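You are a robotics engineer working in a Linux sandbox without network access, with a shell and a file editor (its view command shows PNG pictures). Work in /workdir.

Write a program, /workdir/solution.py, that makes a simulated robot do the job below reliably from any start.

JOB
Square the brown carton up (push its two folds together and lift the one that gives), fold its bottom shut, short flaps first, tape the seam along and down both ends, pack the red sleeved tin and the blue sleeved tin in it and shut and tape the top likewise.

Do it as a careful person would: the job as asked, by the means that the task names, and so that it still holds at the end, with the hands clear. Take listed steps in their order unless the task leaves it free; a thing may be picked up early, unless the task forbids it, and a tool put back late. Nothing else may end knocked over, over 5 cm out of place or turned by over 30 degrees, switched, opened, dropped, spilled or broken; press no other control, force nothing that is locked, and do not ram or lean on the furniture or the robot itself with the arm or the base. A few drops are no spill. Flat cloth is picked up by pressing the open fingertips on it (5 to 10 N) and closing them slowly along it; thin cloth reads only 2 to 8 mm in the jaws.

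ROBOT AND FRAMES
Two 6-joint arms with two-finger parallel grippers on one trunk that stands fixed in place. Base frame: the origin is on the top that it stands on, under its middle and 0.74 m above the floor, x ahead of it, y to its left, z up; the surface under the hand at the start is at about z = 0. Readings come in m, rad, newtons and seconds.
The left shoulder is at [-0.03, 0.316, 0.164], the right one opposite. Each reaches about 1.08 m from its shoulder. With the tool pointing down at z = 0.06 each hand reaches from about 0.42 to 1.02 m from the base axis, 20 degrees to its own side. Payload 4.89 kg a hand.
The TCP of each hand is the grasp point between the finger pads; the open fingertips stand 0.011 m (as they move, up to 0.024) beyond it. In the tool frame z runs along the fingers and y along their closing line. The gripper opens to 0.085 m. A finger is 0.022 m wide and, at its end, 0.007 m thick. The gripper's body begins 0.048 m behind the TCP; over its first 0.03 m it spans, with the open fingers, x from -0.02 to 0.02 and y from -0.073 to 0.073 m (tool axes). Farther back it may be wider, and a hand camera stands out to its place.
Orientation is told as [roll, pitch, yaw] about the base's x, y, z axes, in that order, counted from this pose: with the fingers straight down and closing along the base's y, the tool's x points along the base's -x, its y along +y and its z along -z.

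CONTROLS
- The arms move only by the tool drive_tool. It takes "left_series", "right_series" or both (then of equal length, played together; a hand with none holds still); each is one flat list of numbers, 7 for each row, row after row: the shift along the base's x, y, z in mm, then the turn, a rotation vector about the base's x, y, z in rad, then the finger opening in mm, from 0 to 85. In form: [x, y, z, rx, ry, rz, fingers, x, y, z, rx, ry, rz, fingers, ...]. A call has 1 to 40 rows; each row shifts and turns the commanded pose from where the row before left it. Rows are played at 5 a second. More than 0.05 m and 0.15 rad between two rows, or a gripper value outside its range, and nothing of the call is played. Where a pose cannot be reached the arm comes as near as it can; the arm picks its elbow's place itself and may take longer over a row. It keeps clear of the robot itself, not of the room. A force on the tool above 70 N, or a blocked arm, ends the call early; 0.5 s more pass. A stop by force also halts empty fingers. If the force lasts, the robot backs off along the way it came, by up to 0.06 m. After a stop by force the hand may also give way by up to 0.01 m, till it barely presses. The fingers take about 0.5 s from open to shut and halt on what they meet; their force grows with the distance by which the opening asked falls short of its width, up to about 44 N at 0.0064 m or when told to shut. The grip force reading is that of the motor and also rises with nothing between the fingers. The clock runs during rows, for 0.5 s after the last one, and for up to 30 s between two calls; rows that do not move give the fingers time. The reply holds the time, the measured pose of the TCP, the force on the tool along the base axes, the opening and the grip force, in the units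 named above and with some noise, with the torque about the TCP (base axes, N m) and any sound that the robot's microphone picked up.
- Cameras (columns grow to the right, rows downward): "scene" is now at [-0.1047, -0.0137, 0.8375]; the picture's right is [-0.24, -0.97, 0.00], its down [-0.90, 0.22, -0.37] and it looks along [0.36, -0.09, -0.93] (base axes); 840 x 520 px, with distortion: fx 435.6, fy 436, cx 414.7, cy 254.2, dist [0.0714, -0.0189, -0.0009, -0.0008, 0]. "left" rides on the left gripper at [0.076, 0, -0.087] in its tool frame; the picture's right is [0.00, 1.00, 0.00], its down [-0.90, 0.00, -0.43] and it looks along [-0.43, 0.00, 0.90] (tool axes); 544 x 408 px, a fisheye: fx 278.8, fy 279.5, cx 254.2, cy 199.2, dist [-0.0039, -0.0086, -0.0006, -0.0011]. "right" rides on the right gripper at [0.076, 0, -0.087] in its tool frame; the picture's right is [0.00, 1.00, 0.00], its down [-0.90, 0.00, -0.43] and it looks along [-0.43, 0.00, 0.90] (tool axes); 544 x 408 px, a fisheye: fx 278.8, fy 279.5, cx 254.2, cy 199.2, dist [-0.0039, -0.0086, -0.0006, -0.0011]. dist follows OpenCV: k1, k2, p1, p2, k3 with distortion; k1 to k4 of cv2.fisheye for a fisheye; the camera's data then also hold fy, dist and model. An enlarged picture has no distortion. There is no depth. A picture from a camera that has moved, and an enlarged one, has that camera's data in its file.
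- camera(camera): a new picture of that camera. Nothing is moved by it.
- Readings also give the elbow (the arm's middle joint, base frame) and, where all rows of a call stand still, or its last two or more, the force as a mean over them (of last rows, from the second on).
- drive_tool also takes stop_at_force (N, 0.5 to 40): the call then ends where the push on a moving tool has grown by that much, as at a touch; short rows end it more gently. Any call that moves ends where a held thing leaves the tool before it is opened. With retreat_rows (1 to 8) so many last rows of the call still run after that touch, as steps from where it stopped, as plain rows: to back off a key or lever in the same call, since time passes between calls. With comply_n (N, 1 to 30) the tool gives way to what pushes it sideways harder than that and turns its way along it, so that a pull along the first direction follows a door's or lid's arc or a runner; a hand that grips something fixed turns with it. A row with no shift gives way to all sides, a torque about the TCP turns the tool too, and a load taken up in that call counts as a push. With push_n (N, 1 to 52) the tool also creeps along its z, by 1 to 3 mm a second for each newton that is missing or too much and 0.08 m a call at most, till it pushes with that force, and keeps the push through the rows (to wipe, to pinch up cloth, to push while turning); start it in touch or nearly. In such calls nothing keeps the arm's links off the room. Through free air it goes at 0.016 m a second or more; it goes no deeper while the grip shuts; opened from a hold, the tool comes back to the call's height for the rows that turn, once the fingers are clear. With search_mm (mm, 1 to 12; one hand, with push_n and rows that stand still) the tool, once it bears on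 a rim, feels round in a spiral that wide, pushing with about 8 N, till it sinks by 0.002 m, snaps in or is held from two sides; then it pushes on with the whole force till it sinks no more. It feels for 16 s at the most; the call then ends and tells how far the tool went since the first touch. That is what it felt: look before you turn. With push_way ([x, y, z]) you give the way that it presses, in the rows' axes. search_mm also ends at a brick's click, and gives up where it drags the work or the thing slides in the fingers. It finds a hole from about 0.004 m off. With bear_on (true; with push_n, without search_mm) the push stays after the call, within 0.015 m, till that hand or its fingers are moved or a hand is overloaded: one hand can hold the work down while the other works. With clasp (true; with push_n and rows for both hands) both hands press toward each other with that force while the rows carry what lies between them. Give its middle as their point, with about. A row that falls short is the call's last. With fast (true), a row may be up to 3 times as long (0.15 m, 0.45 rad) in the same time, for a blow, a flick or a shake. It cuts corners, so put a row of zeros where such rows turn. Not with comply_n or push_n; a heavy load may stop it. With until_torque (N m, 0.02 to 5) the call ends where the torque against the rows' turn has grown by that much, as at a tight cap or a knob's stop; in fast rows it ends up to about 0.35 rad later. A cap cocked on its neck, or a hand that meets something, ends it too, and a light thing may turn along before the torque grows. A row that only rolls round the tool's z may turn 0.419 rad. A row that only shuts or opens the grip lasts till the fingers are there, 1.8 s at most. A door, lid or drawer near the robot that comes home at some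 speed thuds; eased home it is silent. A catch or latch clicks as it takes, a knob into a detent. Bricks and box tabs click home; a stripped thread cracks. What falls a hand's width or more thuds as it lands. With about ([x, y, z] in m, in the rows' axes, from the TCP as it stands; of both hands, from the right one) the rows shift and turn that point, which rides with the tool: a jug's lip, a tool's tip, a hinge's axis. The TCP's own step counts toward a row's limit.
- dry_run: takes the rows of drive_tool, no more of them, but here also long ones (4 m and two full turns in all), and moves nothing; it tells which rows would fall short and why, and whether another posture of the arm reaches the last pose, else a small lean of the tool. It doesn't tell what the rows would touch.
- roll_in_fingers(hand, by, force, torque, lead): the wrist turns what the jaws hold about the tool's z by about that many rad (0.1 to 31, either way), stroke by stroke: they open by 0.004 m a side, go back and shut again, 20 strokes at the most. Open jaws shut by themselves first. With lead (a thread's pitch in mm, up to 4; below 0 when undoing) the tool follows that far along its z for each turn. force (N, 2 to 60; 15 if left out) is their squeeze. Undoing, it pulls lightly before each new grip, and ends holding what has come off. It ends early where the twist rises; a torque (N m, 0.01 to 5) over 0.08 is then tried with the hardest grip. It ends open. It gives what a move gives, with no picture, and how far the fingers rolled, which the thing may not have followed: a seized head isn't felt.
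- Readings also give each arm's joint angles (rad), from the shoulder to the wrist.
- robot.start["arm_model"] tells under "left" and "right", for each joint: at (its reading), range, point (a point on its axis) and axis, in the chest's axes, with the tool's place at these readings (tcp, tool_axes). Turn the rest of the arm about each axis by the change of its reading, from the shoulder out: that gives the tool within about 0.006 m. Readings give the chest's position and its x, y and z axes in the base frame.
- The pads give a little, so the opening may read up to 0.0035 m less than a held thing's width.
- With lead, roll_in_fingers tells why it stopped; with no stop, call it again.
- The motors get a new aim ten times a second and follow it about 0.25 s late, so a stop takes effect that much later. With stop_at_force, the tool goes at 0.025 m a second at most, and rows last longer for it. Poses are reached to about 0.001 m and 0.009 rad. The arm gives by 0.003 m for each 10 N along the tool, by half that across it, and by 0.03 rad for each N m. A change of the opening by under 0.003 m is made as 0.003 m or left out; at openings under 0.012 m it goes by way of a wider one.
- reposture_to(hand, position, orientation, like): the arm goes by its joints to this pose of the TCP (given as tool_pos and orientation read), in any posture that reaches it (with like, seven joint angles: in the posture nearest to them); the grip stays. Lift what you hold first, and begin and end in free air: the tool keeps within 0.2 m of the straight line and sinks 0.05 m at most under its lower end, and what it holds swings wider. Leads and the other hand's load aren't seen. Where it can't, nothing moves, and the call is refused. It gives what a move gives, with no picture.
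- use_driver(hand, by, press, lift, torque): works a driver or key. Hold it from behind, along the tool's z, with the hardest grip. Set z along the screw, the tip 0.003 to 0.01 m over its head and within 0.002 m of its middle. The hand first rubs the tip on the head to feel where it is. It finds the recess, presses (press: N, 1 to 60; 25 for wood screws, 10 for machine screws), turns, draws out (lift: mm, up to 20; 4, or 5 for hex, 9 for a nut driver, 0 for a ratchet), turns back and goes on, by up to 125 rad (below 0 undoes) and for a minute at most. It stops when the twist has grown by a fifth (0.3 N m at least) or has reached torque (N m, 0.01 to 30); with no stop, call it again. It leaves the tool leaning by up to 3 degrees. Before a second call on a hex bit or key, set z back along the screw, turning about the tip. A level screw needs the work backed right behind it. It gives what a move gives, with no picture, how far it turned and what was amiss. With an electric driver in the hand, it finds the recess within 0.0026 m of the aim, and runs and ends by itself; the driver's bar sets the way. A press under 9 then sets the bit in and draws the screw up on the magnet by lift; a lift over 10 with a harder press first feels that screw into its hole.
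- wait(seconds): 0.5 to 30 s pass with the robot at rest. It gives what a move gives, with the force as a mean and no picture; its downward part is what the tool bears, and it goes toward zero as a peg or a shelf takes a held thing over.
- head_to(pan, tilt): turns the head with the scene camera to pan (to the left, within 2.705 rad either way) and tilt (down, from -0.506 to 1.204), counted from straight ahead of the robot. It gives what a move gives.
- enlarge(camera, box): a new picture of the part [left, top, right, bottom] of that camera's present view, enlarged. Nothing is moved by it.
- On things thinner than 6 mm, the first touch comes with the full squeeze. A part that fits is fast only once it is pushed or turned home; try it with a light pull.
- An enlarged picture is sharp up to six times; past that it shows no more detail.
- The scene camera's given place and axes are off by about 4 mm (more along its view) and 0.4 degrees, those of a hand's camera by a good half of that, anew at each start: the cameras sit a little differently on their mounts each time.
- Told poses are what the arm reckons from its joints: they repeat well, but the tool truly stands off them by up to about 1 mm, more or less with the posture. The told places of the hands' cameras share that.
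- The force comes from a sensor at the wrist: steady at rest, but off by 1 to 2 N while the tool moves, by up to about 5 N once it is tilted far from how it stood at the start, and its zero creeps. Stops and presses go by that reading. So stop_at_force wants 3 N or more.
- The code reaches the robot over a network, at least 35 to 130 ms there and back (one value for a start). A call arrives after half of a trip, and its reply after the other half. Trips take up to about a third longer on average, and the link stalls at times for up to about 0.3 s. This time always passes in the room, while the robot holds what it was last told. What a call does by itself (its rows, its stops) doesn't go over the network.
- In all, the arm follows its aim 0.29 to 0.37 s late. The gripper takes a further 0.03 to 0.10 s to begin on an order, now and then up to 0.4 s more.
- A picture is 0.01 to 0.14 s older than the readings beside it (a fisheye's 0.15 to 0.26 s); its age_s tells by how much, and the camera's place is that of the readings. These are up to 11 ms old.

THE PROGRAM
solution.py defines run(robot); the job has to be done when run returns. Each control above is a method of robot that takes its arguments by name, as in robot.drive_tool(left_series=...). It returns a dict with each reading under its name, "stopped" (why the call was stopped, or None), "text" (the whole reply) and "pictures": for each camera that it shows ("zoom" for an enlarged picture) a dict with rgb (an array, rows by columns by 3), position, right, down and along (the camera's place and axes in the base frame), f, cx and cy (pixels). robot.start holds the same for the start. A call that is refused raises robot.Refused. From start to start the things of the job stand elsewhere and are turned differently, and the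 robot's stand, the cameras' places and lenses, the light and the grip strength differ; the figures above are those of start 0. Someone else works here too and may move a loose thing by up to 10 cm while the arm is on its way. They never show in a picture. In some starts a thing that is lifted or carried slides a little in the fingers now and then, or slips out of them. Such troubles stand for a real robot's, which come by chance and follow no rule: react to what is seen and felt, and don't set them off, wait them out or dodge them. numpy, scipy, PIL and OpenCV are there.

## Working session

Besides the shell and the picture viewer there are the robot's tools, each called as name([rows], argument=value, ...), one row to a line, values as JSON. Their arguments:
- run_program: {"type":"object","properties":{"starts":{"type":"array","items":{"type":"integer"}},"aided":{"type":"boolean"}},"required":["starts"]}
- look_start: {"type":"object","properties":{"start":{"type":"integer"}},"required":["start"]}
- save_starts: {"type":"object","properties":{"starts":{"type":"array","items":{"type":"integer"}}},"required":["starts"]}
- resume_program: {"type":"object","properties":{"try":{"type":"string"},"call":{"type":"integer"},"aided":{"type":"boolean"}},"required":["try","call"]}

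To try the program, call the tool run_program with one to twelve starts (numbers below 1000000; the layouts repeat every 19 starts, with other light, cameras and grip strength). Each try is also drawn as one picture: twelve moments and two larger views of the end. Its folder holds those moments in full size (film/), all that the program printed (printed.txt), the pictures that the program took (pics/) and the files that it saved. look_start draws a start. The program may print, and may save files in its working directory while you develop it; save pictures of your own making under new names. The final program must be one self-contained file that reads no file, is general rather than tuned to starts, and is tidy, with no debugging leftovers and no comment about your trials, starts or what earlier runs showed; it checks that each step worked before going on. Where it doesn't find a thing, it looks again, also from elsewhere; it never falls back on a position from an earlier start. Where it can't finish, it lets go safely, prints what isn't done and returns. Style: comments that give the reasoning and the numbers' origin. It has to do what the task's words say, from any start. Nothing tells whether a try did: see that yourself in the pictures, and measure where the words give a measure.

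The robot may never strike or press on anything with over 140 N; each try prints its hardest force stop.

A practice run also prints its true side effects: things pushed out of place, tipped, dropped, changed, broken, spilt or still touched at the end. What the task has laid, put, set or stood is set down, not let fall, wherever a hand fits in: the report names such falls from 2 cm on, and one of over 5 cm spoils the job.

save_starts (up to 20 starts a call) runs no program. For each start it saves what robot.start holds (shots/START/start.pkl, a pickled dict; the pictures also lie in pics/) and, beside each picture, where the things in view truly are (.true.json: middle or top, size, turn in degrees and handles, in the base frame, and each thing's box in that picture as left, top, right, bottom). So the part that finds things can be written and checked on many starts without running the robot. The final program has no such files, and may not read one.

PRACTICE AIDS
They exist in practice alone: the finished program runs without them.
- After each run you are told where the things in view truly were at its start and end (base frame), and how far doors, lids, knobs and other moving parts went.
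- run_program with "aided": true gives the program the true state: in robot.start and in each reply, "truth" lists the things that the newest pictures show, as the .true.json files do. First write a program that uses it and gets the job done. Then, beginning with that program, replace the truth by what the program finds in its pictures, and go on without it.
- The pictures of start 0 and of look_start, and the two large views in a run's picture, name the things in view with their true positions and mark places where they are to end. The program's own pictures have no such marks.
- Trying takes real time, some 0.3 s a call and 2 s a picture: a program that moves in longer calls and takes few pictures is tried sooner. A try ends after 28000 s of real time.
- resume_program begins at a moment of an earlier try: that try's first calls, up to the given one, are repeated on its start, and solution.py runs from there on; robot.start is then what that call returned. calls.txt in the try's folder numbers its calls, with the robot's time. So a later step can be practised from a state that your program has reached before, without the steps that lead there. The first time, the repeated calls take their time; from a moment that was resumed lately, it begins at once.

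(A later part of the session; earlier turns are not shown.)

```bash
cd /workdir; grep -n "    def tape" -A75 src/e_job.py; grep -E '^(19[5-8]|28[2-5]|33[78]) ' runs/087_start40/log.txt | cut -c1-330; grep -n "def side_hold\|def holding\|def side_holds" -A22 src/e_job.py | head -70
```

```text
1024:    def tape(self):
1025-        """One strip up the near end wall, along the seam and down the far end wall, cut there."""
1026-        cell, box, plan = self.cell, self.box, self.plan
1027-        worker, helper = plan.worker, plan.helper
1028-        ground, top, spot = plan.taping_frame(box), box.top(), self.places["gun"]
1029-        wall, over = OUTER[0] + ROLLER_RADIUS, top + ROLLER_RADIUS
1030-        grip = self.pick(worker, "gun", [plan.taping_grip])
1031-        self.lift(worker, "gun", grip)
1032-
1033-        def tool(along, height, tilt, push=0 * Z):
1034-            """The tool pose for the roller there, advanced by as much as arm and grip give under `push`."""
1035-            gun = ground @ gun_pose(along, height, tilt)
1036-            lever, push = apply(gun, ROLLER) - apply(gun, grip[:3, 3]), ground[:3, :3] @ push
1037-            return pose(0.0003 * push + 0.04 * np.cross(np.cross(lever, push), lever)) @ gun @ grip
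1038-
1039-        def roller():
1040-            return apply(inverse(ground) @ worker.tool @ inverse(grip), ROLLER)
1041-
1042-        def stroke(way, *stations):
1043-            """Roll through stations (along, height, tilt, force), pressing that way; return the aim's last offset."""
1044-            offset, direction = np.eye(4), ground[:3, :3] @ way
1045-            for *where, force in stations:
1046-                goal = tool(*where, force * way)
1047-                cell.drive({worker: [offset @ goal]}, 0.005, settle=True)
1048-                cell.press(worker, direction, force, (goal - tool(*where))[:3, 3] @ direction / force, unloaded)
1049-                offset = pose((worker.aim - goal)[:3, 3])
1050-            return offset
1051-
1052-        def hold_down(move):
1053-            free = helper.force
1054-            cell.drive({helper: [raised(move.poses[1], -0.004)]}, 0.008, settle=True)
1055-            cell.press(helper, -Z, 16, 0.0003, free)
1056-
1057-        # The gun goes to the box by the shortest way. That arm then hides the box from the head, so the
1058-        # presses that follow have to tell whether it is still there.
1059-        cell.travel(worker, tool(-wall - 0.04, top - LEG, START_TILT))
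1060-        if worker is self.left:   # the right one's camera sees only the handle's end
1061-            grip = self.eyes.grip_on_gun(worker, grip)
1062-        if not is_near(grip, plan.taping_grip, 0.012, 10):   # farther, and the pads are no longer full on the handle
1063-            raise Trouble("the gun has slid in the fingers")
1064-        _, ahead, behind = plan.taping(box, grip)
1065-        cell.begin(ahead, staying=worker)
1066-        hold_down(ahead)
1067-        cell.drive({worker: [tool(-wall - 0.015, top - LEG - 0.002, START_TILT)]}, 0.008, settle=True)
1068-        self.shapes = [box.but(folded=box.folded[:2] + (angle, angle)) for angle in (90, 52)]
1069-        unloaded, cell.heard = worker.force, ""
1070-        # The tape takes from 4 N on. The grip bears 0.9 N m, which sets the forces that go with each tilt.
1071-        stroke(X, *[(-wall, top - depth, START_TILT, 5.7) for depth in (LEG + 0.002, 0.03, 0.006)])
1072-        ground = ground @ pose(X * (roller()[0] + wall - 0.002))   # where the wall was felt; the pads gave 2 mm
1073-        cell.drive({worker: [tool(-wall + 0.009, over + 0.004, START_TILT), tool(-0.095, over + 0.004, START_TILT)]}, 0.003)
1074-        offset = stroke(-Z, (-0.095, over, START_TILT, 11), (-0.07, over, START_TILT + 5, 11))
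1075-        if "rip" not in cell.heard:
1076-            raise Trouble("no tape is coming off the roll")
1077-        grip = pose(-X * offset[2, 3]) @ grip   # the hand sits that much nearer the nose than it seemed
1078-        cell.play([ahead], 0, 1, 0.02)
1079-        cell.fold_back(helper)
1080-        offset = stroke(-Z, (-0.05, over, 16, 11), (-0.02, over, 24, 10), (0.02, over, 32, 9), (0.06, over, 40, 8))
1081-        cell.blocks["box"] = box.body()
1082-        cell.begin(behind, staying=worker)
1083-        hold_down(behind)
1084-        # Pushed down on the edge, the roller would wedge there and shove the box, so it goes round it free.
1085-        cell.drive({worker: [offset @ tool(0.098, over, END_TILT, -7 * Z), tool(wall - 0.007, over - 0.003, END_TILT),
1086-                           tool(wall + 0.002, over - 0.009, END_TILT), tool(wall + 0.007, top - 0.012, END_TILT)]}, 0.004, settle=True)
1087-        unloaded = worker.force   # the sensor's zero has shifted with the tilt
1088-        offset = stroke(-X, (wall, top - 0.012, END_TILT, 3), *[(wall, top - depth, END_TILT, 5.7) for depth in (0.012, 0.03, LEG)])
1089-        for tilt in sweep(46, CUT_TILT, 2):   # standing the gun up brings its blade to the tape
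1090-            cell.drive({worker: [offset @ tool(wall, top - LEG, tilt, -4.7 * X)]}, 0.005, 0.03)
1091-            if "snap" in cell.heard:
1092-                break
1093-        cell.drive({worker: [tool(wall + 0.03, top - LEG, tilt)]}, 0.008)
1094-        cell.play([behind], 0, 1, 0.02)
1095-        cell.blocks["box"] = box.blocks()
1096-        self.put(worker, spot)
1097-
1098-    # ---- packing
1099-
195 tape:2429 t=622 |l p[344,-528,264] F[0.0,1.8,-1.0] M[-0.29,-0.05,-0.07] w85.1
196 tape:2430/fold_back:654 t=638 |l p[511,-353,384] F[-1.2,0.3,0.9] M[0.02,-0.07,0.1] w85.1
197 tape:2430/fold_back:654 t=644 |l p[290,386,503] F[0.3,-0.5,3.4] M[-0.15,0.26,0.07] w85.1
198 tape:2431/stroke:2398 t=647 |r p[399,-485,392] F[0.6,2.2,5.0] M[-0.03,-0.27,0.06] w21.8 H:rip,rip
282 tape:2429 t=878 |l p[335,-515,265] F[0.0,2.0,-1.4] M[-0.35,-0.04,-0.08] w85.1
283 tape:2430/fold_back:654 t=892 |l p[347,196,363] F[-0.1,-0.7,1.1] M[0.06,-0.01,0.02] w85.1
284 tape:2430/fold_back:654 t=894 |l p[290,384,502] F[0.4,-0.5,2.3] M[-0.08,0.19,0.05] w85.1
285 tape:2431/stroke:2398 t=897 |r p[388,-466,391] F[0.8,2.4,8.1] M[0.1,-0.37,0.07] w21.8 H:rip
337 tape:2429 t=1038 |l p[336,-519,264] F[-0.3,1.1,-1.3] M[-0.29,-0.1,-0.03] w85.1
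338 tape:2430/fold_back:654 t=1065 |l p[316,-501,430] F[-0.3,1.0,-1.8] M[-0.34,-0.09,-0.02] w85.1 REACH roached as far as the arm can: row 18 (row 18: the arm would meet the other arm; short by 0.006 m and 0.0 rad)
```

```bash
cd /workdir; cat /tmp/q4.py | head -40; grep -n "^def find_path" -A48 src/b_arm.py src/a_geo.py | cut -c1-190; grep -n "BALL_PART\b" src/b_arm.py | head; sed -n 1,60p src/b_arm.py | cut -c1-190
```

```text
import sys; sys.path.insert(0,'/workdir/dev')
from see import *
j=job_at('085_start40',6,195); cell=j.cell; L,R=j.left,j.right
box=S.Box(S.on_table(0.383,-0.496,-136.5)@S.pose(0*S.Z,S.turn(S.X,180)),(),(66,66,51,51)); j.set_box(box); j.forget('gun')
R.load=S.load_of('gun',S.TAPING_GRIPS['right']); L.opening=0.085
def gaps(q):
    _,a,b=L.shape(q,0.085); _,c,d=R.shape(R.joints,0.022)
    D=S.segment_distance(a[:,None],b[:,None],c[None],d[None])-S.RADII[:,None]-S.RADII[None]; i,k=np.unravel_index(D.argmin(),D.shape)
    return NAMES[i],NAMES[k],round(D.min()*1000)
print(L.joints,R.joints,gaps(L.joints),why(cell,L,L.tool))
t=time.time(); P=cell.way_to(L,L.folded_back,0.085); print(time.time()-t,len(P))
for p in P[:34:2]:
    q=L.solve(p)[0]; print(p[:3,3],q,gaps(q),why(cell,L,p))
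src/a_geo.py:185:def find_path(clearance, start, goal, spread, margin):
src/a_geo.py-186-    """Corners of a path between two points of a configuration space, by two random trees.
src/a_geo.py-187-
src/a_geo.py-188-    clearance maps points to the room that each part has there; `spread` is the scale of each
src/a_geo.py-189-    coordinate. The path keeps `margin`, though less the longer the search takes, and less for a
src/a_geo.py-190-    part near an end of the path where that part has less.
src/a_geo.py-191-    """
src/a_geo.py-192-    ends = clearance(np.array([start, goal]))
src/a_geo.py-193-
src/a_geo.py-194-    def length(step):
src/a_geo.py-195-        return norm(step / spread)
src/a_geo.py-196-
src/a_geo.py-197-    def free_share(a, b, least=margin):
src/a_geo.py-198-        points = np.linspace(a, b, int(length(b - a) / 0.05) + 2)
src/a_geo.py-199-        ramp = np.minimum(*(room + 2 * least * length(points - end)[:, None] for room, end in zip(ends, (start, goal))))
src/a_geo.py-200-        return np.cumprod((clearance(points) > np.minimum(least, ramp - 0.002)).all(1)).mean()
src/a_geo.py-201-
src/a_geo.py-202-    def nearest(tree, point):
src/a_geo.py-203-        return tree[length(np.array([branch[-1] for branch in tree]) - point).argmin()]
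src/a_geo.py-204-
src/a_geo.py-205-    def pruned(path):
src/a_geo.py-206-        if len(path) < 3:
src/a_geo.py-207-            return path
src/a_geo.py-208-        far = next(k for k in range(len(path) - 1, 0, -1) if k == 1 or free_share(path[0], path[k]) == 1)
src/a_geo.py-209-        return path[:1] + pruned(path[far:])
src/a_geo.py-210-
src/a_geo.py-211-    def tightened(path):
src/a_geo.py-212-        """The path with its corners cut wherever that leaves twice the margin."""
src/a_geo.py-213-        for _ in range(60):
src/a_geo.py-214-            (first, last), shares = np.divmod(np.sort(chance.uniform(0, len(path) - 1, 2)), 1)
src/a_geo.py-215-            a, b = (path[int(k)] + (path[int(k) + 1] - path[int(k)]) * share for k, share in zip((first, last), shares))
src/a_geo.py-216-            if first < last and free_share(a, b, 2 * margin) == 1:
src/a_geo.py-217-                path = path[:int(first) + 1] + [a, b] + path[int(last) + 1:]
src/a_geo.py-218-        return pruned(path)
src/a_geo.py-219-
src/a_geo.py-220-    if free_share(start, goal) == 1:
src/a_geo.py-221-        return [start, goal]
src/a_geo.py-222-    chance = np.random.default_rng(0)
src/a_geo.py-223-    trees = [[start]], [[goal]]
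src/a_geo.py-224-    for count, least in enumerate(np.geomspace(margin, margin / 8, 5000)):
src/a_geo.py-225-        grown, other = trees[count % 2], trees[1 - count % 2]
src/a_geo.py-226-        point = start + (goal - start) * chance.random() + chance.normal(0, spread * chance.random())
src/a_geo.py-227-        branch = nearest(grown, point)
src/a_geo.py-228-        step = (point - branch[-1]) * min(1, 0.7 / length(point - branch[-1]))
src/a_geo.py-229-        step *= 0.7 * free_share(branch[-1], branch[-1] + step, least)   # stopping well short of what is in the way
src/a_geo.py-230-        if length(step) > 0.05:
src/a_geo.py-231-            grown.append(branch + [branch[-1] + step])
src/a_geo.py-232-            rest = nearest(other, grown[-1][-1])
src/a_geo.py-233-            if free_share(grown[-1][-1], rest[-1], least) == 1:
20:BALL_PART = np.repeat(np.arange(len(RADII)), BALL_COUNTS)
26:PADDING = np.where(BALL_PART < LINKS, 0.018, 0.0025)   # against the other arm; the grippers may come nearer
128:        centres = np.concatenate([a[..., BALL_PART, :] * (1 - BALL_SHARE) + b[..., BALL_PART, :] * BALL_SHARE,
130:        radii = np.concatenate([RADII[BALL_PART], load[:, 3]]) + 0 * centres[..., 0]
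132:        held = centres[..., len(BALL_PART):, None, :]   # the controller does not keep this off the arm's first links
213:        part = np.concatenate([BALL_PART, np.full(len(load), FINGERS)])
350:            room[..., np.argmax(BALL_PART == FINGERS) - BALL_COUNTS[0]:] -= 0.008   # the fingertips outreach their balls, and a load may slide
355:            passing = ball_distance(balls[:, np.flatnonzero(BALL_PART >= LINKS)], other[np.flatnonzero(BALL_PART < LINKS)], 0.1) - 0.045
# ------------------------------------------------------------------------------------------- arms

SHUT, OPEN = 0.0, 0.085
NO_LOAD = np.zeros((0, 4))
TOOL_DOWN = np.diag([-1.0, 1.0, -1.0])   # the tool's axes where roll, pitch and yaw read zero

# The right arm's lengths and ranges, as in the robot's arm_model; the left one is its mirror image.
SHOULDER = np.array([0.06, -0.42, 0.164])
UPPER_ARM, FOREARM, SIDE_STEP, WRIST, HAND = 0.425, 0.392, 0.134, 0.1, 0.242
JOINT_LOW = np.array([-2.967, -1.658, 0.035, -1.152, 0.25, -3.054])   # 5th: off the wrist's singularity
JOINT_HIGH = np.array([2.967, 1.955, 2.862, 4.765, 2.89, 3.054])
FOLDED_BACK = np.array([0.1, -0.8, 1.9, 1.6, 2.1, 0.0])   # out of the scene camera's view of the table
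FOLDED_UP = np.array([0.1, -0.6, 1.4, 1.2, 2.1, 0.0])     # the same, for the part in front of its own base

# An arm as capsules: base, shoulder, upper arm, elbow, forearm, three wrist parts, the gripper's
# links, its fingertips, the camera and the block opposite it. Against the room each is a row of balls.
RADII = np.array([0.06, 0.06, 0.05, 0.055, 0.038, 0.04, 0.04, 0.04, 0.024, 0.012, 0.02, 0.026])
LINKS, FINGERS = 8, 9
BALL_COUNTS = [2, 2, 8, 3, 9, 4, 4, 4, 5, 4, 2, 1]
BALL_PART = np.repeat(np.arange(len(RADII)), BALL_COUNTS)
BALL_SHARE = np.concatenate([np.linspace(0, 1, count) for count in BALL_COUNTS])[:, None]
# Parts that can meet, with the gap at which the controller starts to hold them apart.
PAIR_A, PAIR_B, PAIR_GAP = map(np.array, zip(
    *[(a, b, 0.038 if a < LINKS else 0.032 if a == LINKS else 0.022) for a in range(5, 12) for b in range(3)],
    *[(a, b, {7: 0.046, LINKS: 0.056}.get(a, 0.03)) for a in range(7, 12) for b in (3, 4)], (4, 0, 0.03), (4, 1, 0.03)))
PADDING = np.where(BALL_PART < LINKS, 0.018, 0.0025)   # against the other arm; the grippers may come nearer
# The head's post, its foot and its bracket, as capsules.
POST_FROM = np.array([[0, 0, 0.1], [0, 0, 0], [0.05, 0, 0.09]])
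POST_TO = np.array([[-0.12, 0, 0.8], [0, 0, 0.05], [-0.06, 0, 0.09]])
POST_RADII = np.array([0.03, 0.055, 0.03])
MOUNTS = [(pose(foot * (X + Y)), np.array([half, half, height]))   # where the post and the arms stand on the table
          for foot, half, height in ((0 * Z, 0.05, 0.02), (SHOULDER, 0.085, 0.06), (SHOULDER * [1, -1, 1], 0.085, 0.06))]


def fingertip(rotation, opening, towards):
    """In the tool frame, the point of the fingertips that lies farthest in a direction."""
    reach = np.interp(opening, [0, 0.03, 0.05, 0.07, 0.085], [0.024, 0.0236, 0.0215, 0.017, 0.011])
    corners = np.array([[x, side * (opening / 2 + y), reach]
                        for x in (-0.011, 0.011) for y in (0, 0.007) for side in (1, -1)])
    along = corners @ rotation.T @ towards
    return corners[along > along.max() - 1e-4].mean(0)


def touching(point, rotation, opening, towards):
    """The tool pose whose fingertips, pushing in a direction, just touch a point."""
    return placed(fingertip(rotation, opening, towards), point, rotation)


def leaning(away, lean, camera):
    """A hand that comes from above, its wrist leant in the direction `away`, its camera on one side."""
    return axes(-Z * cos(lean) - away * sin(lean), camera)


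class Arm:
    """One arm: its geometry, its last readings and what it was last told."""

    def __init__(self, side):
        self.side = side
        self.mirror = np.diag([1, -1 if side == "left" else 1, 1, 1.0])
        self.lowest_joints, self.folded_back = JOINT_LOW.copy(), FOLDED_BACK
```

```bash
cd /workdir; cat > /tmp/q5.py <<'EOF'
import sys; sys.path.insert(0,'/workdir/dev')
from see import *
def gaps(L,R,q,n=3):
    _,a,b=L.shape(q,0.085); _,c,d=R.shape(R.joints,0.022)
    D=S.segment_distance(a[:,None],b[:,None],c[None],d[None])-S.RADII[:,None]-S.RADII[None]
    o=np.dstack(np.unravel_index(np.argsort(D.ravel()),D.shape))[0][:n]
    return [(NAMES[i],NAMES[k],round(D[i,k]*1000)) for i,k in o]
for call in (337,338,342):
    j=job_at('087_start40',6,call); cell=j.cell; L,R=j.left,j.right
    print(call,L.tool[:3,3].round(3),np.round(L.joints,2),gaps(L,R,L.joints,5))
j=job_at('087_start40',6,337); cell=j.cell; L,R=j.left,j.right
box=S.Box(S.on_table(0.371,-0.486,-133.9)@S.pose(0*S.Z,S.turn(S.X,180)),(),(66,66,90,90)); j.set_box(box); j.forget('gun')
R.load=S.load_of('gun',S.TAPING_GRIPS['right']); L.opening=0.085
t=time.time(); P=cell.way_to(L,L.folded_back,0.085); print(time.time()-t,len(P))
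for p in P[:40:2]:
    q=L.solve(p)[0]; print(p[:3,3].round(3),q.round(2),gaps(L,R,q,2))
EOF
OMP_NUM_THREADS=1 python /tmp/q5.py; grep -E '^(338|341|342) ' runs/087_start40/log.txt | cut -c100-420
```

```text
337 [ 0.336 -0.519  0.264] [ 1.09  0.9   0.94  2.78  1.34 -0.17] [('w2', 'upper', 40), ('w1', 'upper', 47), ('w3', 'upper', 56), ('block', 'fingers', 58), ('w3', 'fingers', 64)]
338 [ 0.316 -0.501  0.43 ] [ 1.08  0.76  0.86  2.69  1.24 -0.15] [('fingers', 'links', 14), ('links', 'links', 32), ('links', 'fingers', 43), ('w2', 'elbow', 44), ('w3', 'elbow', 44)]
342 [ 0.316 -0.501  0.43 ] [ 1.08  0.76  0.87  2.69  1.24 -0.15] [('fingers', 'links', 13), ('links', 'links', 31), ('links', 'fingers', 41), ('w2', 'elbow', 46), ('w3', 'elbow', 46)]
23.147867918014526 62
[ 0.34  -0.517  0.271] [ 1.08  0.9   0.94  2.77  1.3  -0.19] [('block', 'fingers', 49), ('w2', 'upper', 51)]
[ 0.331 -0.516  0.281] [ 1.08  0.88  0.94  2.76  1.29 -0.19] [('w2', 'upper', 46), ('w1', 'upper', 53)]
[ 0.321 -0.516  0.291] [ 1.09  0.86  0.95  2.75  1.28 -0.19] [('w2', 'upper', 41), ('w1', 'upper', 48)]
[ 0.317 -0.516  0.316] [ 1.09  0.85  0.93  2.74  1.27 -0.19] [('links', 'fingers', 37), ('w2', 'upper', 39)]
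[ 0.315 -0.516  0.328] [ 1.09  0.84  0.92  2.73  1.27 -0.2 ] [('links', 'fingers', 31), ('w2', 'upper', 38)]
[ 0.316 -0.513  0.352] [ 1.09  0.82  0.91  2.72  1.26 -0.19] [('links', 'fingers', 19), ('links', 'links', 30)]
[ 0.316 -0.51   0.376] [ 1.08  0.8   0.9   2.71  1.26 -0.18] [('links', 'fingers', 16), ('links', 'links', 21)]
[ 0.316 -0.506  0.4  ] [ 1.08  0.78  0.88  2.7   1.25 -0.17] [('fingers', 'links', 17), ('links', 'links', 21)]
[ 0.316 -0.502  0.424] [ 1.08  0.76  0.87  2.69  1.25 -0.16] [('fingers', 'links', 12), ('links', 'links', 29)]
[ 0.316 -0.499  0.436] [ 1.08  0.75  0.86  2.68  1.24 -0.15] [('fingers', 'links', 15), ('links', 'links', 35)]
[ 0.313 -0.493  0.451] [ 1.08  0.73  0.86  2.66  1.25 -0.18] [('fingers', 'links', 24), ('links', 'camera', 37)]
[ 0.323 -0.468  0.468] [ 1.05  0.67  0.89  2.56  1.22 -0.17] [('links', 'camera', 33), ('fingers', 'links', 36)]
[ 0.329 -0.464  0.465] [ 1.04  0.66  0.88  2.53  1.22 -0.2 ] [('links', 'camera', 32), ('fingers', 'links', 33)]
[ 0.323 -0.456  0.478] [ 1.04  0.64  0.9   2.51  1.21 -0.19] [('links', 'camera', 37), ('fingers', 'camera', 38)]
[ 0.312 -0.438  0.503] [ 1.03  0.58  0.93  2.48  1.19 -0.17] [('fingers', 'camera', 40), ('w3', 'elbow', 47)]
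[ 0.318 -0.423  0.5  ] [ 1.03  0.54  0.97  2.47  1.24 -0.15] [('fingers', 'camera', 47), ('w3', 'elbow', 48)]
[ 0.329 -0.389  0.491] [ 1.02  0.47  1.07  2.44  1.34 -0.1 ] [('w3', 'elbow', 51), ('links', 'upper', 57)]
[ 0.339 -0.352  0.482] [ 1.02  0.4   1.16  2.42  1.44 -0.05] [('links', 'upper', 57), ('w3', 'elbow', 58)]
[ 0.348 -0.303  0.471] [1.01 0.31 1.27 2.39 1.56 0.01] [('links', 'upper', 64), ('w3', 'elbow', 73)]
[ 0.356 -0.223  0.453] [1.01 0.18 1.43 2.34 1.73 0.11] [('links', 'upper', 92), ('w3', 'elbow', 106)]
EACH roached as far as the arm can: row 18 (row 18: the arm would meet the other arm; short by 0.006 m and 0.0 rad)
r p[421,-441,397] F[0.8,2.6,6.0] M[-0.21,0.03,0.16] w21.8 REACH pproached as far as the arm can: row 1 (row 1: the arm would meet the other arm; short by 0.013 m and 0.0 rad)
CH roached as far as the arm can: row 1 (row 1: the arm would meet the other arm; short by 0.012 m and 0.035 rad)
```

```bash
cd /workdir; cat > /tmp/e094.py <<'EOF'
exec(open('/tmp/ed1.py').read())
cut('e_job.py','    def peeking(self, box):','    def packing(self, box, corner):','''    def peeking(self, box, end):
        """A move of either hand to where its camera sees an end wall of the box."""
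        ground = box.ground() @ on_table(0, 0, 90 - 90 * end)
        moves = [Move([ground @ pose([out, 0, box.top() + up], leaning(X, lean, camera * X))])
                 for out, up, lean, camera in product((0.19, 0.16), (0.04, 0.08), (45, 30, 15), (1, -1))]
        with suppress(Trouble):
            return self.cell.choose(self.left, moves, self.left.opening)
        return self.cell.choose(self.right, moves, self.right.opening)

''')
sub('e_job.py','''        if box.flat_ends != box.shut and shows_tape(close_up, box, -1, 0):
            with suppress(Trouble):   # without room for a look at the far wall, the rest has to do
                self.cell.begin(self.plan.peeking(box))
                if not shows_tape(self.eyes.hand_picture(self.left), box, 1):
                    return
            self.set_box(Box(box.frame, box.flat_ends))
''','''        if box.flat_ends != box.shut and shows_tape(close_up, box, 0) and all(self.tape_goes_down(box, end, close_up) for end in (-1, 1)):
            self.set_box(Box(box.frame, box.flat_ends))

    def tape_goes_down(self, box, end, picture):
        """Whether there is tape on an end wall. A hand looks at one that the picture shows at under 12 degrees."""
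        sight = apply(inverse(box.ground()), picture.position) - [end * OUTER[0], 0, box.top()]
        if end * sight[0] < sin(12) * norm(sight):
            try:
                move = self.plan.peeking(box, end)
                self.cell.begin(move)
            except Trouble:   # without room for that, the rest of the strip has to do
                return True
            picture = self.eyes.hand_picture(move.arm)
        return shows_tape(picture, box, end)
''')
sub('e_job.py','''        cell.play([ahead], 0, 1, 0.02)
        cell.fold_back(helper)
''','''        cell.play([ahead], 0, 1, 0.02)
        cell.grip(helper, SHUT)   # it has to get past the other hand
        cell.fold_back(helper)
''')
cut('d_see.py','def shows_tape(picture, box, *stretches):','# The leaflets are A3','''def shows_tape(picture, box, end):
    """Whether tape lies all along an end wall (-1, 1) or the seam (0) of the standing box."""
    if end:
        line = [[end * OUTER[0], 0, box.top() - depth] for depth in sweep(0.008, 0.04, 0.004)]
    else:
        line = [[along, 0, box.top()] for along in sweep(-0.09, 0.09, 0.01)]
    colours, seen = picture.sample(apply(box.ground(), np.array(line) + np.array([[0 * Y], [0.045 * Y], [-0.045 * Y]])), 0.002)
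    bare = (colours[1:].mean(0) - colours[0]) @ BLUE < 0.2   # the card beside it is bluer by about 0.5
    return (bare & (seen.min(0) > 0.95)).mean() <= 0.25


''')
EOF
python /tmp/e094.py; grep -n "class Picture" -A22 src/d_see.py | head -40; grep -n "shows_tape\|peeking" dev/*.py | cut -c1-160
for r in runs/07[3-8]_start*; do n=$(grep -c "held thing left" $r/printed.txt); g=$(grep -c "GAVE UP" $r/printed.txt); s=$(grep -c "slid in" $r/printed.txt); if [ $n -gt 0 -o $g -gt 0 -o $s -gt 0 ]; then echo "$r left=$n slid=$s gaveup=$g $(grep 'GAVE UP' $r/printed.txt | cut -c1-50) | $(grep -B1 'TROUBLE.*held thing left' $r/log.txt | grep -v TROUBLE | grep -v '^--' | awk '{print $2}' | tr '\n' ' ')"; fi; done
```

```text
11:class Picture:
12-    """A camera's picture. The balls `hiding` mask the robot's own parts; `mount` is the camera's true pose in its told one."""
13-
14-    def __init__(self, data, hiding, mount=np.eye(4)):
15-        camera = pose(data["position"], np.column_stack([data["right"], data["down"], data["along"]])) @ mount
16-        self.position, self.rotation = camera[:3, 3], camera[:3, :3]
17-        self.focal, self.centre = np.array([data["f"], data.get("fy", data["f"])]), np.array([data["cx"], data["cy"]])
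18-        self.model, self.distortion = data.get("model"), data.get("dist")
19-        self.image = np.dstack([np.log(data["rgb"].astype(np.float32) + 8), np.ones(data["rgb"].shape[:2], np.float32)])
20-        self.blurred = {}
21-        self.hide(hiding)
22-
23-    def project(self, points):
24-        x, y, z = np.moveaxis(((points - self.position) @ self.rotation).astype(np.float32), -1, 0)
25-        if self.model == "fisheye":
26-            radius = np.hypot(x, y) + 1e-9
27-            angle = np.arctan2(radius, z)
28-            scale = angle * np.polyval([*self.distortion[3::-1], 1], angle ** 2) / radius
29-            x, y = x * scale, y * scale
30-        else:
31-            x, y = (np.clip(v / np.maximum(z, 0.01), -1.5, 1.5) for v in (x, y))
32-            if self.model:
33-                k1, k2, p1, p2, k3 = map(float, self.distortion)
dev/kmock.py:93:                try: j.cell.begin(j.plan.peeking(b))
dev/spy.py:69:_st=shows_tape
dev/spy.py:70:def shows_tape(p,b,*e):
runs/073_start100 left=0 slid=0 gaveup=1 GAVE UP in 9 pack the blue tin : it did not work i | let_go:1872/withdraw:556 
runs/074_start115 left=0 slid=1 gaveup=0  | 
runs/074_start116 left=0 slid=0 gaveup=1 GAVE UP in 0 survey : no free way [('survey', 1982 | 
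runs/074_start118 left=1 slid=1 gaveup=1 GAVE UP in 6 tape the bottom : it did not work in  | let_go:1886/withdraw:556 travel:584/fold_back:610 
runs/074_start120 left=0 slid=0 gaveup=1 GAVE UP in 1 plan : no room to tape the box [('cho | 
runs/074_start132 left=1 slid=0 gaveup=0  | pack:2280/travel:589 
runs/074_start138 left=1 slid=1 gaveup=1 GAVE UP in 12 tape the top : it did not work in 6  | let_go:1886/withdraw:556 travel:584/fold_back:610 
runs/075_start119 left=0 slid=2 gaveup=0  | 
runs/075_start138 left=0 slid=0 gaveup=1 GAVE UP in 7 turn the box over : it did not work i | 
runs/075_start139 left=0 slid=0 gaveup=1 GAVE UP in 6 tape the bottom : it did not work in  | 
runs/075_start147 left=1 slid=0 gaveup=1 GAVE UP in 6 tape the bottom : it did not work in  | travel:587/fold_back:613 
runs/075_start151 left=1 slid=0 gaveup=0  | put:1949/travel:592 
runs/076_start156 left=1 slid=0 gaveup=0  | put:1961/travel:601 
runs/076_start166 left=2 slid=0 gaveup=0  | move_tin:1984/lift:1945 put:1962/lower:554 
runs/076_start171 left=0 slid=1 gaveup=0  | 
runs/076_start177 left=0 slid=0 gaveup=1 GAVE UP in 6 tape the bottom : it did not work in  | 
runs/078_start195 left=0 slid=0 gaveup=1 GAVE UP in 6 tape the bottom : it did not work in  | 
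runs/078_start214 left=1 slid=0 gaveup=0  | put:1965/travel:604 grep: runs/077_start2/printed.txt: No such file or directory
grep: runs/077_start2/printed.txt: No such file or directory
grep: runs/077_start2/printed.txt: No such file or directory
bash: [: too many arguments
```

```bash
cd /workdir; sed -n 88,98p dev/kmock.py; cat dev/kall.sh
```

```text
        if j.box:
            j.forget('carton'); b=j.box
            if j.shapes and j.shapes[0].folded[2]>max(40,b.folded[2]+5): b=j.shapes[0]
            j.set_box(b)
            if b.folded[2]>80:
                try: j.cell.begin(j.plan.peeking(b))
                except S.Trouble: notes.append('nopeek')
                j.set_box(S.Box(b.frame,b.shut+(b.upper_end,)))
        j.cell.fold_back(*j.cell.arms)
    S.Job.check_in_place=check; S.Job.notice_move=lambda j: None; S.Job.look_around=look
    if not hasattr(S.Planner,'sliding0'): S.Planner.sliding0=S.Planner.sliding
#!/bin/bash
cd /workdir; L=${@:-0 1 3 4 5 6 7 8 9 10 11 12 13 14 15 16 17 18}
echo $L | tr ' ' '\n' | OMP_NUM_THREADS=1 xargs -P2 -n1 python dev/kmock.py 2>&1 | sort -n | sed 's/np.float64//g' | cut -c1-${W:-400}
```

```bash
cd /workdir; python - <<'EOF'
p='dev/kmock.py'; s=open(p).read()
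s=s.replace("""                try: j.cell.begin(j.plan.peeking(b))
                except S.Trouble: notes.append('nopeek')
""","""                for end in (-1,1):
                    sight=S.apply(S.inverse(b.ground()),np.array([-0.1,-0.01,0.84]))-[end*S.OUTER[0],0,b.top()]
                    if end*sight[0]<S.sin(12)*S.norm(sight):
                        try: m=j.plan.peeking(b,end); j.cell.begin(m); notes.append('peek%d%s'%(end,m.arm.side[0])) if (end,m.arm.side)!=(1,'left') else 0
                        except S.Trouble: notes.append('nopeek%d'%end)
""")
open(p,'w').write(s)
EOF
cp -r src /tmp/src_094; (W=600 sh dev/kall.sh 2 0 1 3 4 5 6 7 8 9 10 11 12 13 14 15 16 17 18 > /tmp/kall_094.txt 2>&1 &) ; sed -n 1,200p src/c_things.py | grep -n -i "gun\|roller" | cut -c1-220; grep -n "def gun_outline" -A22 src/d_see.py | cut -c1-220
```

```text
17:# The tape gun lies on its side. Its frame is on the table under the middle of its outline, x to the
19:ROLLER, ROLLER_RADIUS = np.array([0.141, -0.05, 0.029]), 0.0125
21:GUN_BALLS = np.array(
27:BALLS = {"gun": GUN_BALLS, **{name: TIN_BALLS for name in TINS}}
28:WIDTHS = {"gun": (0.015, 0.029), **{name: (0.035, 0.064) for name in TINS}}   # in the jaws; a fallen tin may lie on its side
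31:BLOCKS = {"gun": [([0.033, 0.0095, 0.029], [0.05, 0.05, 0.029]), ([0.11, -0.035, 0.029], [0.045, 0.028, 0.029]),
47:    """The gun's balls in the tool frame, at all angles to which it may pivot between the pads when it is carried flat."""
181:def gun_outline():
182-    """The red hub and handle, the roll's rim and the roller's black end."""
183-    return Outline(
184-        (step_of(RED, 0.7), circle(HUB, 0.037, 10)),
185-        (step_of(RED, 0.7), joined(*[straight([-0.148, HANDLE_LINE + s * 0.0105, z], [-0.035, HANDLE_LINE + s * 0.0105, z], s * Y, 4)
186-                                     for s in (1, -1) for z in (0.014, 0.044)],
187-                                   *[straight([x, HANDLE_LINE - 0.007, 0.042], [x, HANDLE_LINE + 0.007, 0.042], s * X, 2)
188-                                     for x, s in ((-0.153, -1), (-0.025, 1))])),
189-        (any_step, circle(HUB, 0.053, 10)),
190-        (step_of(-LIGHT, 0.7), circle(ROLLER * (X + Y) + Z * HUB[2], ROLLER_RADIUS, 4)))
191-
192-
193-def carton_outline():
194-    """The flat carton's slits, rim and creases. The slits lie off its middle, which tells the two folds apart."""
195-    rim, crease, left, right = FLAT_HALF_WIDTH + 0.001, INNER[2], FIXED_FOLD + 0.003, GIVING_FOLD
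196-    return Outline(
197-        (dark_line(0.4), joined(*[straight([SLIT[0], s * (crease + 0.003), SLIT[2]], [SLIT[0], s * (rim - 0.003), SLIT[2]], X, 3) for s in (1, -1)])),
198-        (any_step, joined(*[straight([left, s * rim, 0.007], [SLIT[0], s * rim, 0.011], s * Y, 4) for s in (1, -1)],
199-                          *[straight([SLIT[0], s * rim, 0.013], [right, s * rim, 0.012], s * Y, 5) for s in (1, -1)],
200-                          straight([left, -rim, 0.007], [left, rim, 0.007], -X, 7), straight([right, -rim, 0.012], [right, rim, 0.012], X, 7))),
201-        (dark_line(0.05), joined(*[straight([left, s * crease, 0.008], [right, s * crease, 0.014], Y, 4) for s in (1, -1)])))
202-
203-
```

```bash
cd /workdir; sed -n 60,200p src/d_see.py | cut -c1-200
```

```text
        return values[..., :3], values[..., 3]


def step_of(colour, strength):
    """An edge with about this much more of a colour on its inside."""
    return lambda inside, on, outside: (inside - outside) @ colour / strength


def any_step(inside, on, outside):
    return norm((inside - outside) @ CONTRAST.T) / 0.3


def dark_line(strength):
    return lambda inside, on, outside: (np.minimum(inside @ LIGHT, outside @ LIGHT) - on @ LIGHT) / strength


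def any_edge(*colours):
    return np.maximum(any_step(*colours), dark_line(0.3)(*colours))


PIECE = 4   # samples to a piece of an edge; they are averaged first, which evens out wood grain and noise
UNSEEN = 0.33   # what a piece out of sight scores: more than a missing one, less than one that is met


def straight(a, b, outward, pieces):
    """An edge from a to b as sample points, and the direction across it."""
    share = ((np.arange(pieces * PIECE) + 0.5) / (pieces * PIECE)).reshape(pieces, PIECE, 1)
    points = np.array(a) * (1 - share) + np.array(b) * share
    return points, outward + 0 * points


def circle(middle, radius, pieces):
    angles = np.linspace(0, 360, pieces * PIECE, endpoint=False).reshape(pieces, PIECE, 1)
    outward = X * cos(angles) + Y * sin(angles)
    return middle + radius * outward, outward


def joined(*edges):
    return tuple(np.concatenate(part) for part in zip(*edges))


class Outline:
    """The edges by which a thing is known, in groups that each have their own look."""

    def __init__(self, *groups, possible=lambda frames: True):
        self.groups, self.pieces = groups, sum(len(points) for _, (points, _) in groups)
        self.possible = possible   # tells the poses where the thing can be at all

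    def score(self, picture, frames, width, groups=None):
        """How well the edges are met (0 to 1) at each of the poses, probing `width` metres to either side."""
        total, count = np.zeros(len(frames)), 0
        for look, (points, outward) in self.groups[:groups]:
            probes = np.stack([points - width * outward, points, points + width * outward])
            for first in range(0, len(frames), 400):
                colours, seen = picture.sample(apply(frames[first:first + 400], probes.reshape(-1, 3)), width / 2)
                strength = np.maximum(look(*np.moveaxis(colours.reshape(-1, *probes.shape).mean(3), 1, 0)), 0)
                is_seen = seen.reshape(-1, *probes.shape[:3]).min((1, 3)) > 0.95
                total[first:first + 400] += np.where(is_seen, strength / (strength + 0.4), UNSEEN).sum(1)
            count += len(points)
        return total / count * self.possible(frames)

    def refine(self, picture, frame, width, reach=(0, 0), plane=np.eye(4)):
        """The best pose near one, moving along a plane, and its score. First all within `reach` (metres, degrees) are tried."""
        size = max(norm(points[..., :2]).max() for _, (points, _) in self.groups)
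        finest = max(0.0015, 1.6 * norm(frame[:3, 3] - picture.position) / picture.focal[0])   # some pixels wide

        def best_of(shifts, turns, probe):
            steps = np.array(list(product(shifts, shifts, turns)))
            frames = plane @ shifted(inverse(plane) @ frame, steps)
            scores = self.score(picture, frames, probe) - 1e-4 * norm(steps / (np.abs(steps).max(0) + 1e-9))
            return frames[scores.argmax()], scores.max(), not steps[scores.argmax()].any()

        frame = best_of(sweep(-reach[0], reach[0], width), sweep(-reach[1], reach[1], np.degrees(width / size)), width)[0]
        for probe in np.geomspace(width, finest / 4, 6):
            for _ in range(6):
                steps = np.array([-0.4, 0, 0.4]) * probe
                frame, score, stays = best_of(steps, np.degrees(steps / size), max(probe, finest))
                if stays:
                    break
        return frame, score

    def search(self, picture, points, pivots, yaws, width):
        """The best pose, and its score, of all that have one of the thing's `pivots` at one of the points."""
        if not len(points):
            return np.eye(4), 0
        frames = np.array([placed(np.array(pivot), 0 * Z, turn(Z, yaw)) for pivot, yaw in product(pivots, yaws)])
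        frames = np.repeat(frames[None], len(points), 0)
        frames[..., :3, 3] += points[:, None]
        frames = frames.reshape(-1, 4, 4)
        frames = frames[np.argsort(-self.score(picture, frames, width, groups=1))[:3000]]
        frames, found = frames[np.argsort(-self.score(picture, frames, width))], []
        while len(frames) and len(found) < 4:
            found.append(self.refine(picture, frames[0], width))
            frames = frames[np.abs(frames - frames[0]).max((1, 2)) > 0.06]
        return max(found, key=lambda result: result[1])


class TinOutline(Outline):
    """A sleeved tin, standing, or else fallen on its side or its top."""

    def __init__(self, colour):
        super().__init__(*self.edges(colour, *TIN[:2], 2 * TIN[2]))
        self.fallen = Outline(*self.edges(colour, 0.052, 0.022, 0.045))   # it tapers, so both show about this face

    @staticmethod
    def edges(colour, length, width, height, sleeve=0.0355):
        """Of each side's upper and lower edge, one borders the sleeve's colour, whichever way it is seen."""
        return (
            (step_of(colour, 1), joined(*[straight([s * sleeve, -width, height], [s * sleeve, width, height], s * X, 3) for s in (1, -1)])),
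            (step_of(colour, 1), joined(*[straight([-sleeve, s * width, z], [sleeve, s * width, z], s * Y, 3) for s in (1, -1) for z in (0, height)])),
            (any_step, joined(*[straight([s * length, -width, height], [s * length, width, height], s * X, 2) for s in (1, -1)],
                              *[straight([e * sleeve, s * width, height], [e * length, s * width, height], s * Y, 1) for s in (1, -1) for e in (1, -1)])))

    def score(self, *where, **options):
        return np.maximum(super().score(*where, **options), self.fallen.score(*where, **options) - 0.015)   # the less likely


HUB = np.array([0.033, 0.0095, 0.054])
SLIT = np.array([0.052, 0.0875, 0.01])   # the middle of one slit between the flat carton's upper flaps


def gun_outline():
    """The red hub and handle, the roll's rim and the roller's black end."""
    return Outline(
        (step_of(RED, 0.7), circle(HUB, 0.037, 10)),
        (step_of(RED, 0.7), joined(*[straight([-0.148, HANDLE_LINE + s * 0.0105, z], [-0.035, HANDLE_LINE + s * 0.0105, z], s * Y, 4)
                                     for s in (1, -1) for z in (0.014, 0.044)],
                                   *[straight([x, HANDLE_LINE - 0.007, 0.042], [x, HANDLE_LINE + 0.007, 0.042], s * X, 2)
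                                     for x, s in ((-0.153, -1), (-0.025, 1))])),
        (any_step, circle(HUB, 0.053, 10)),
        (step_of(-LIGHT, 0.7), circle(ROLLER * (X + Y) + Z * HUB[2], ROLLER_RADIUS, 4)))


def carton_outline():
    """The flat carton's slits, rim and creases. The slits lie off its middle, which tells the two folds apart."""
    rim, crease, left, right = FLAT_HALF_WIDTH + 0.001, INNER[2], FIXED_FOLD + 0.003, GIVING_FOLD
    return Outline(
        (dark_line(0.4), joined(*[straight([SLIT[0], s * (crease + 0.003), SLIT[2]], [SLIT[0], s * (rim - 0.003), SLIT[2]], X, 3) for s in (1, -1)])),
        (any_step, joined(*[straight([left, s * rim, 0.007], [SLIT[0], s * rim, 0.011], s * Y, 4) for s in (1, -1)],
                          *[straight([SLIT[0], s * rim, 0.013], [right, s * rim, 0.012], s * Y, 5) for s in (1, -1)],
                          straight([left, -rim, 0.007], [left, rim, 0.007], -X, 7), straight([right, -rim, 0.012], [right, rim, 0.012], X, 7))),
```

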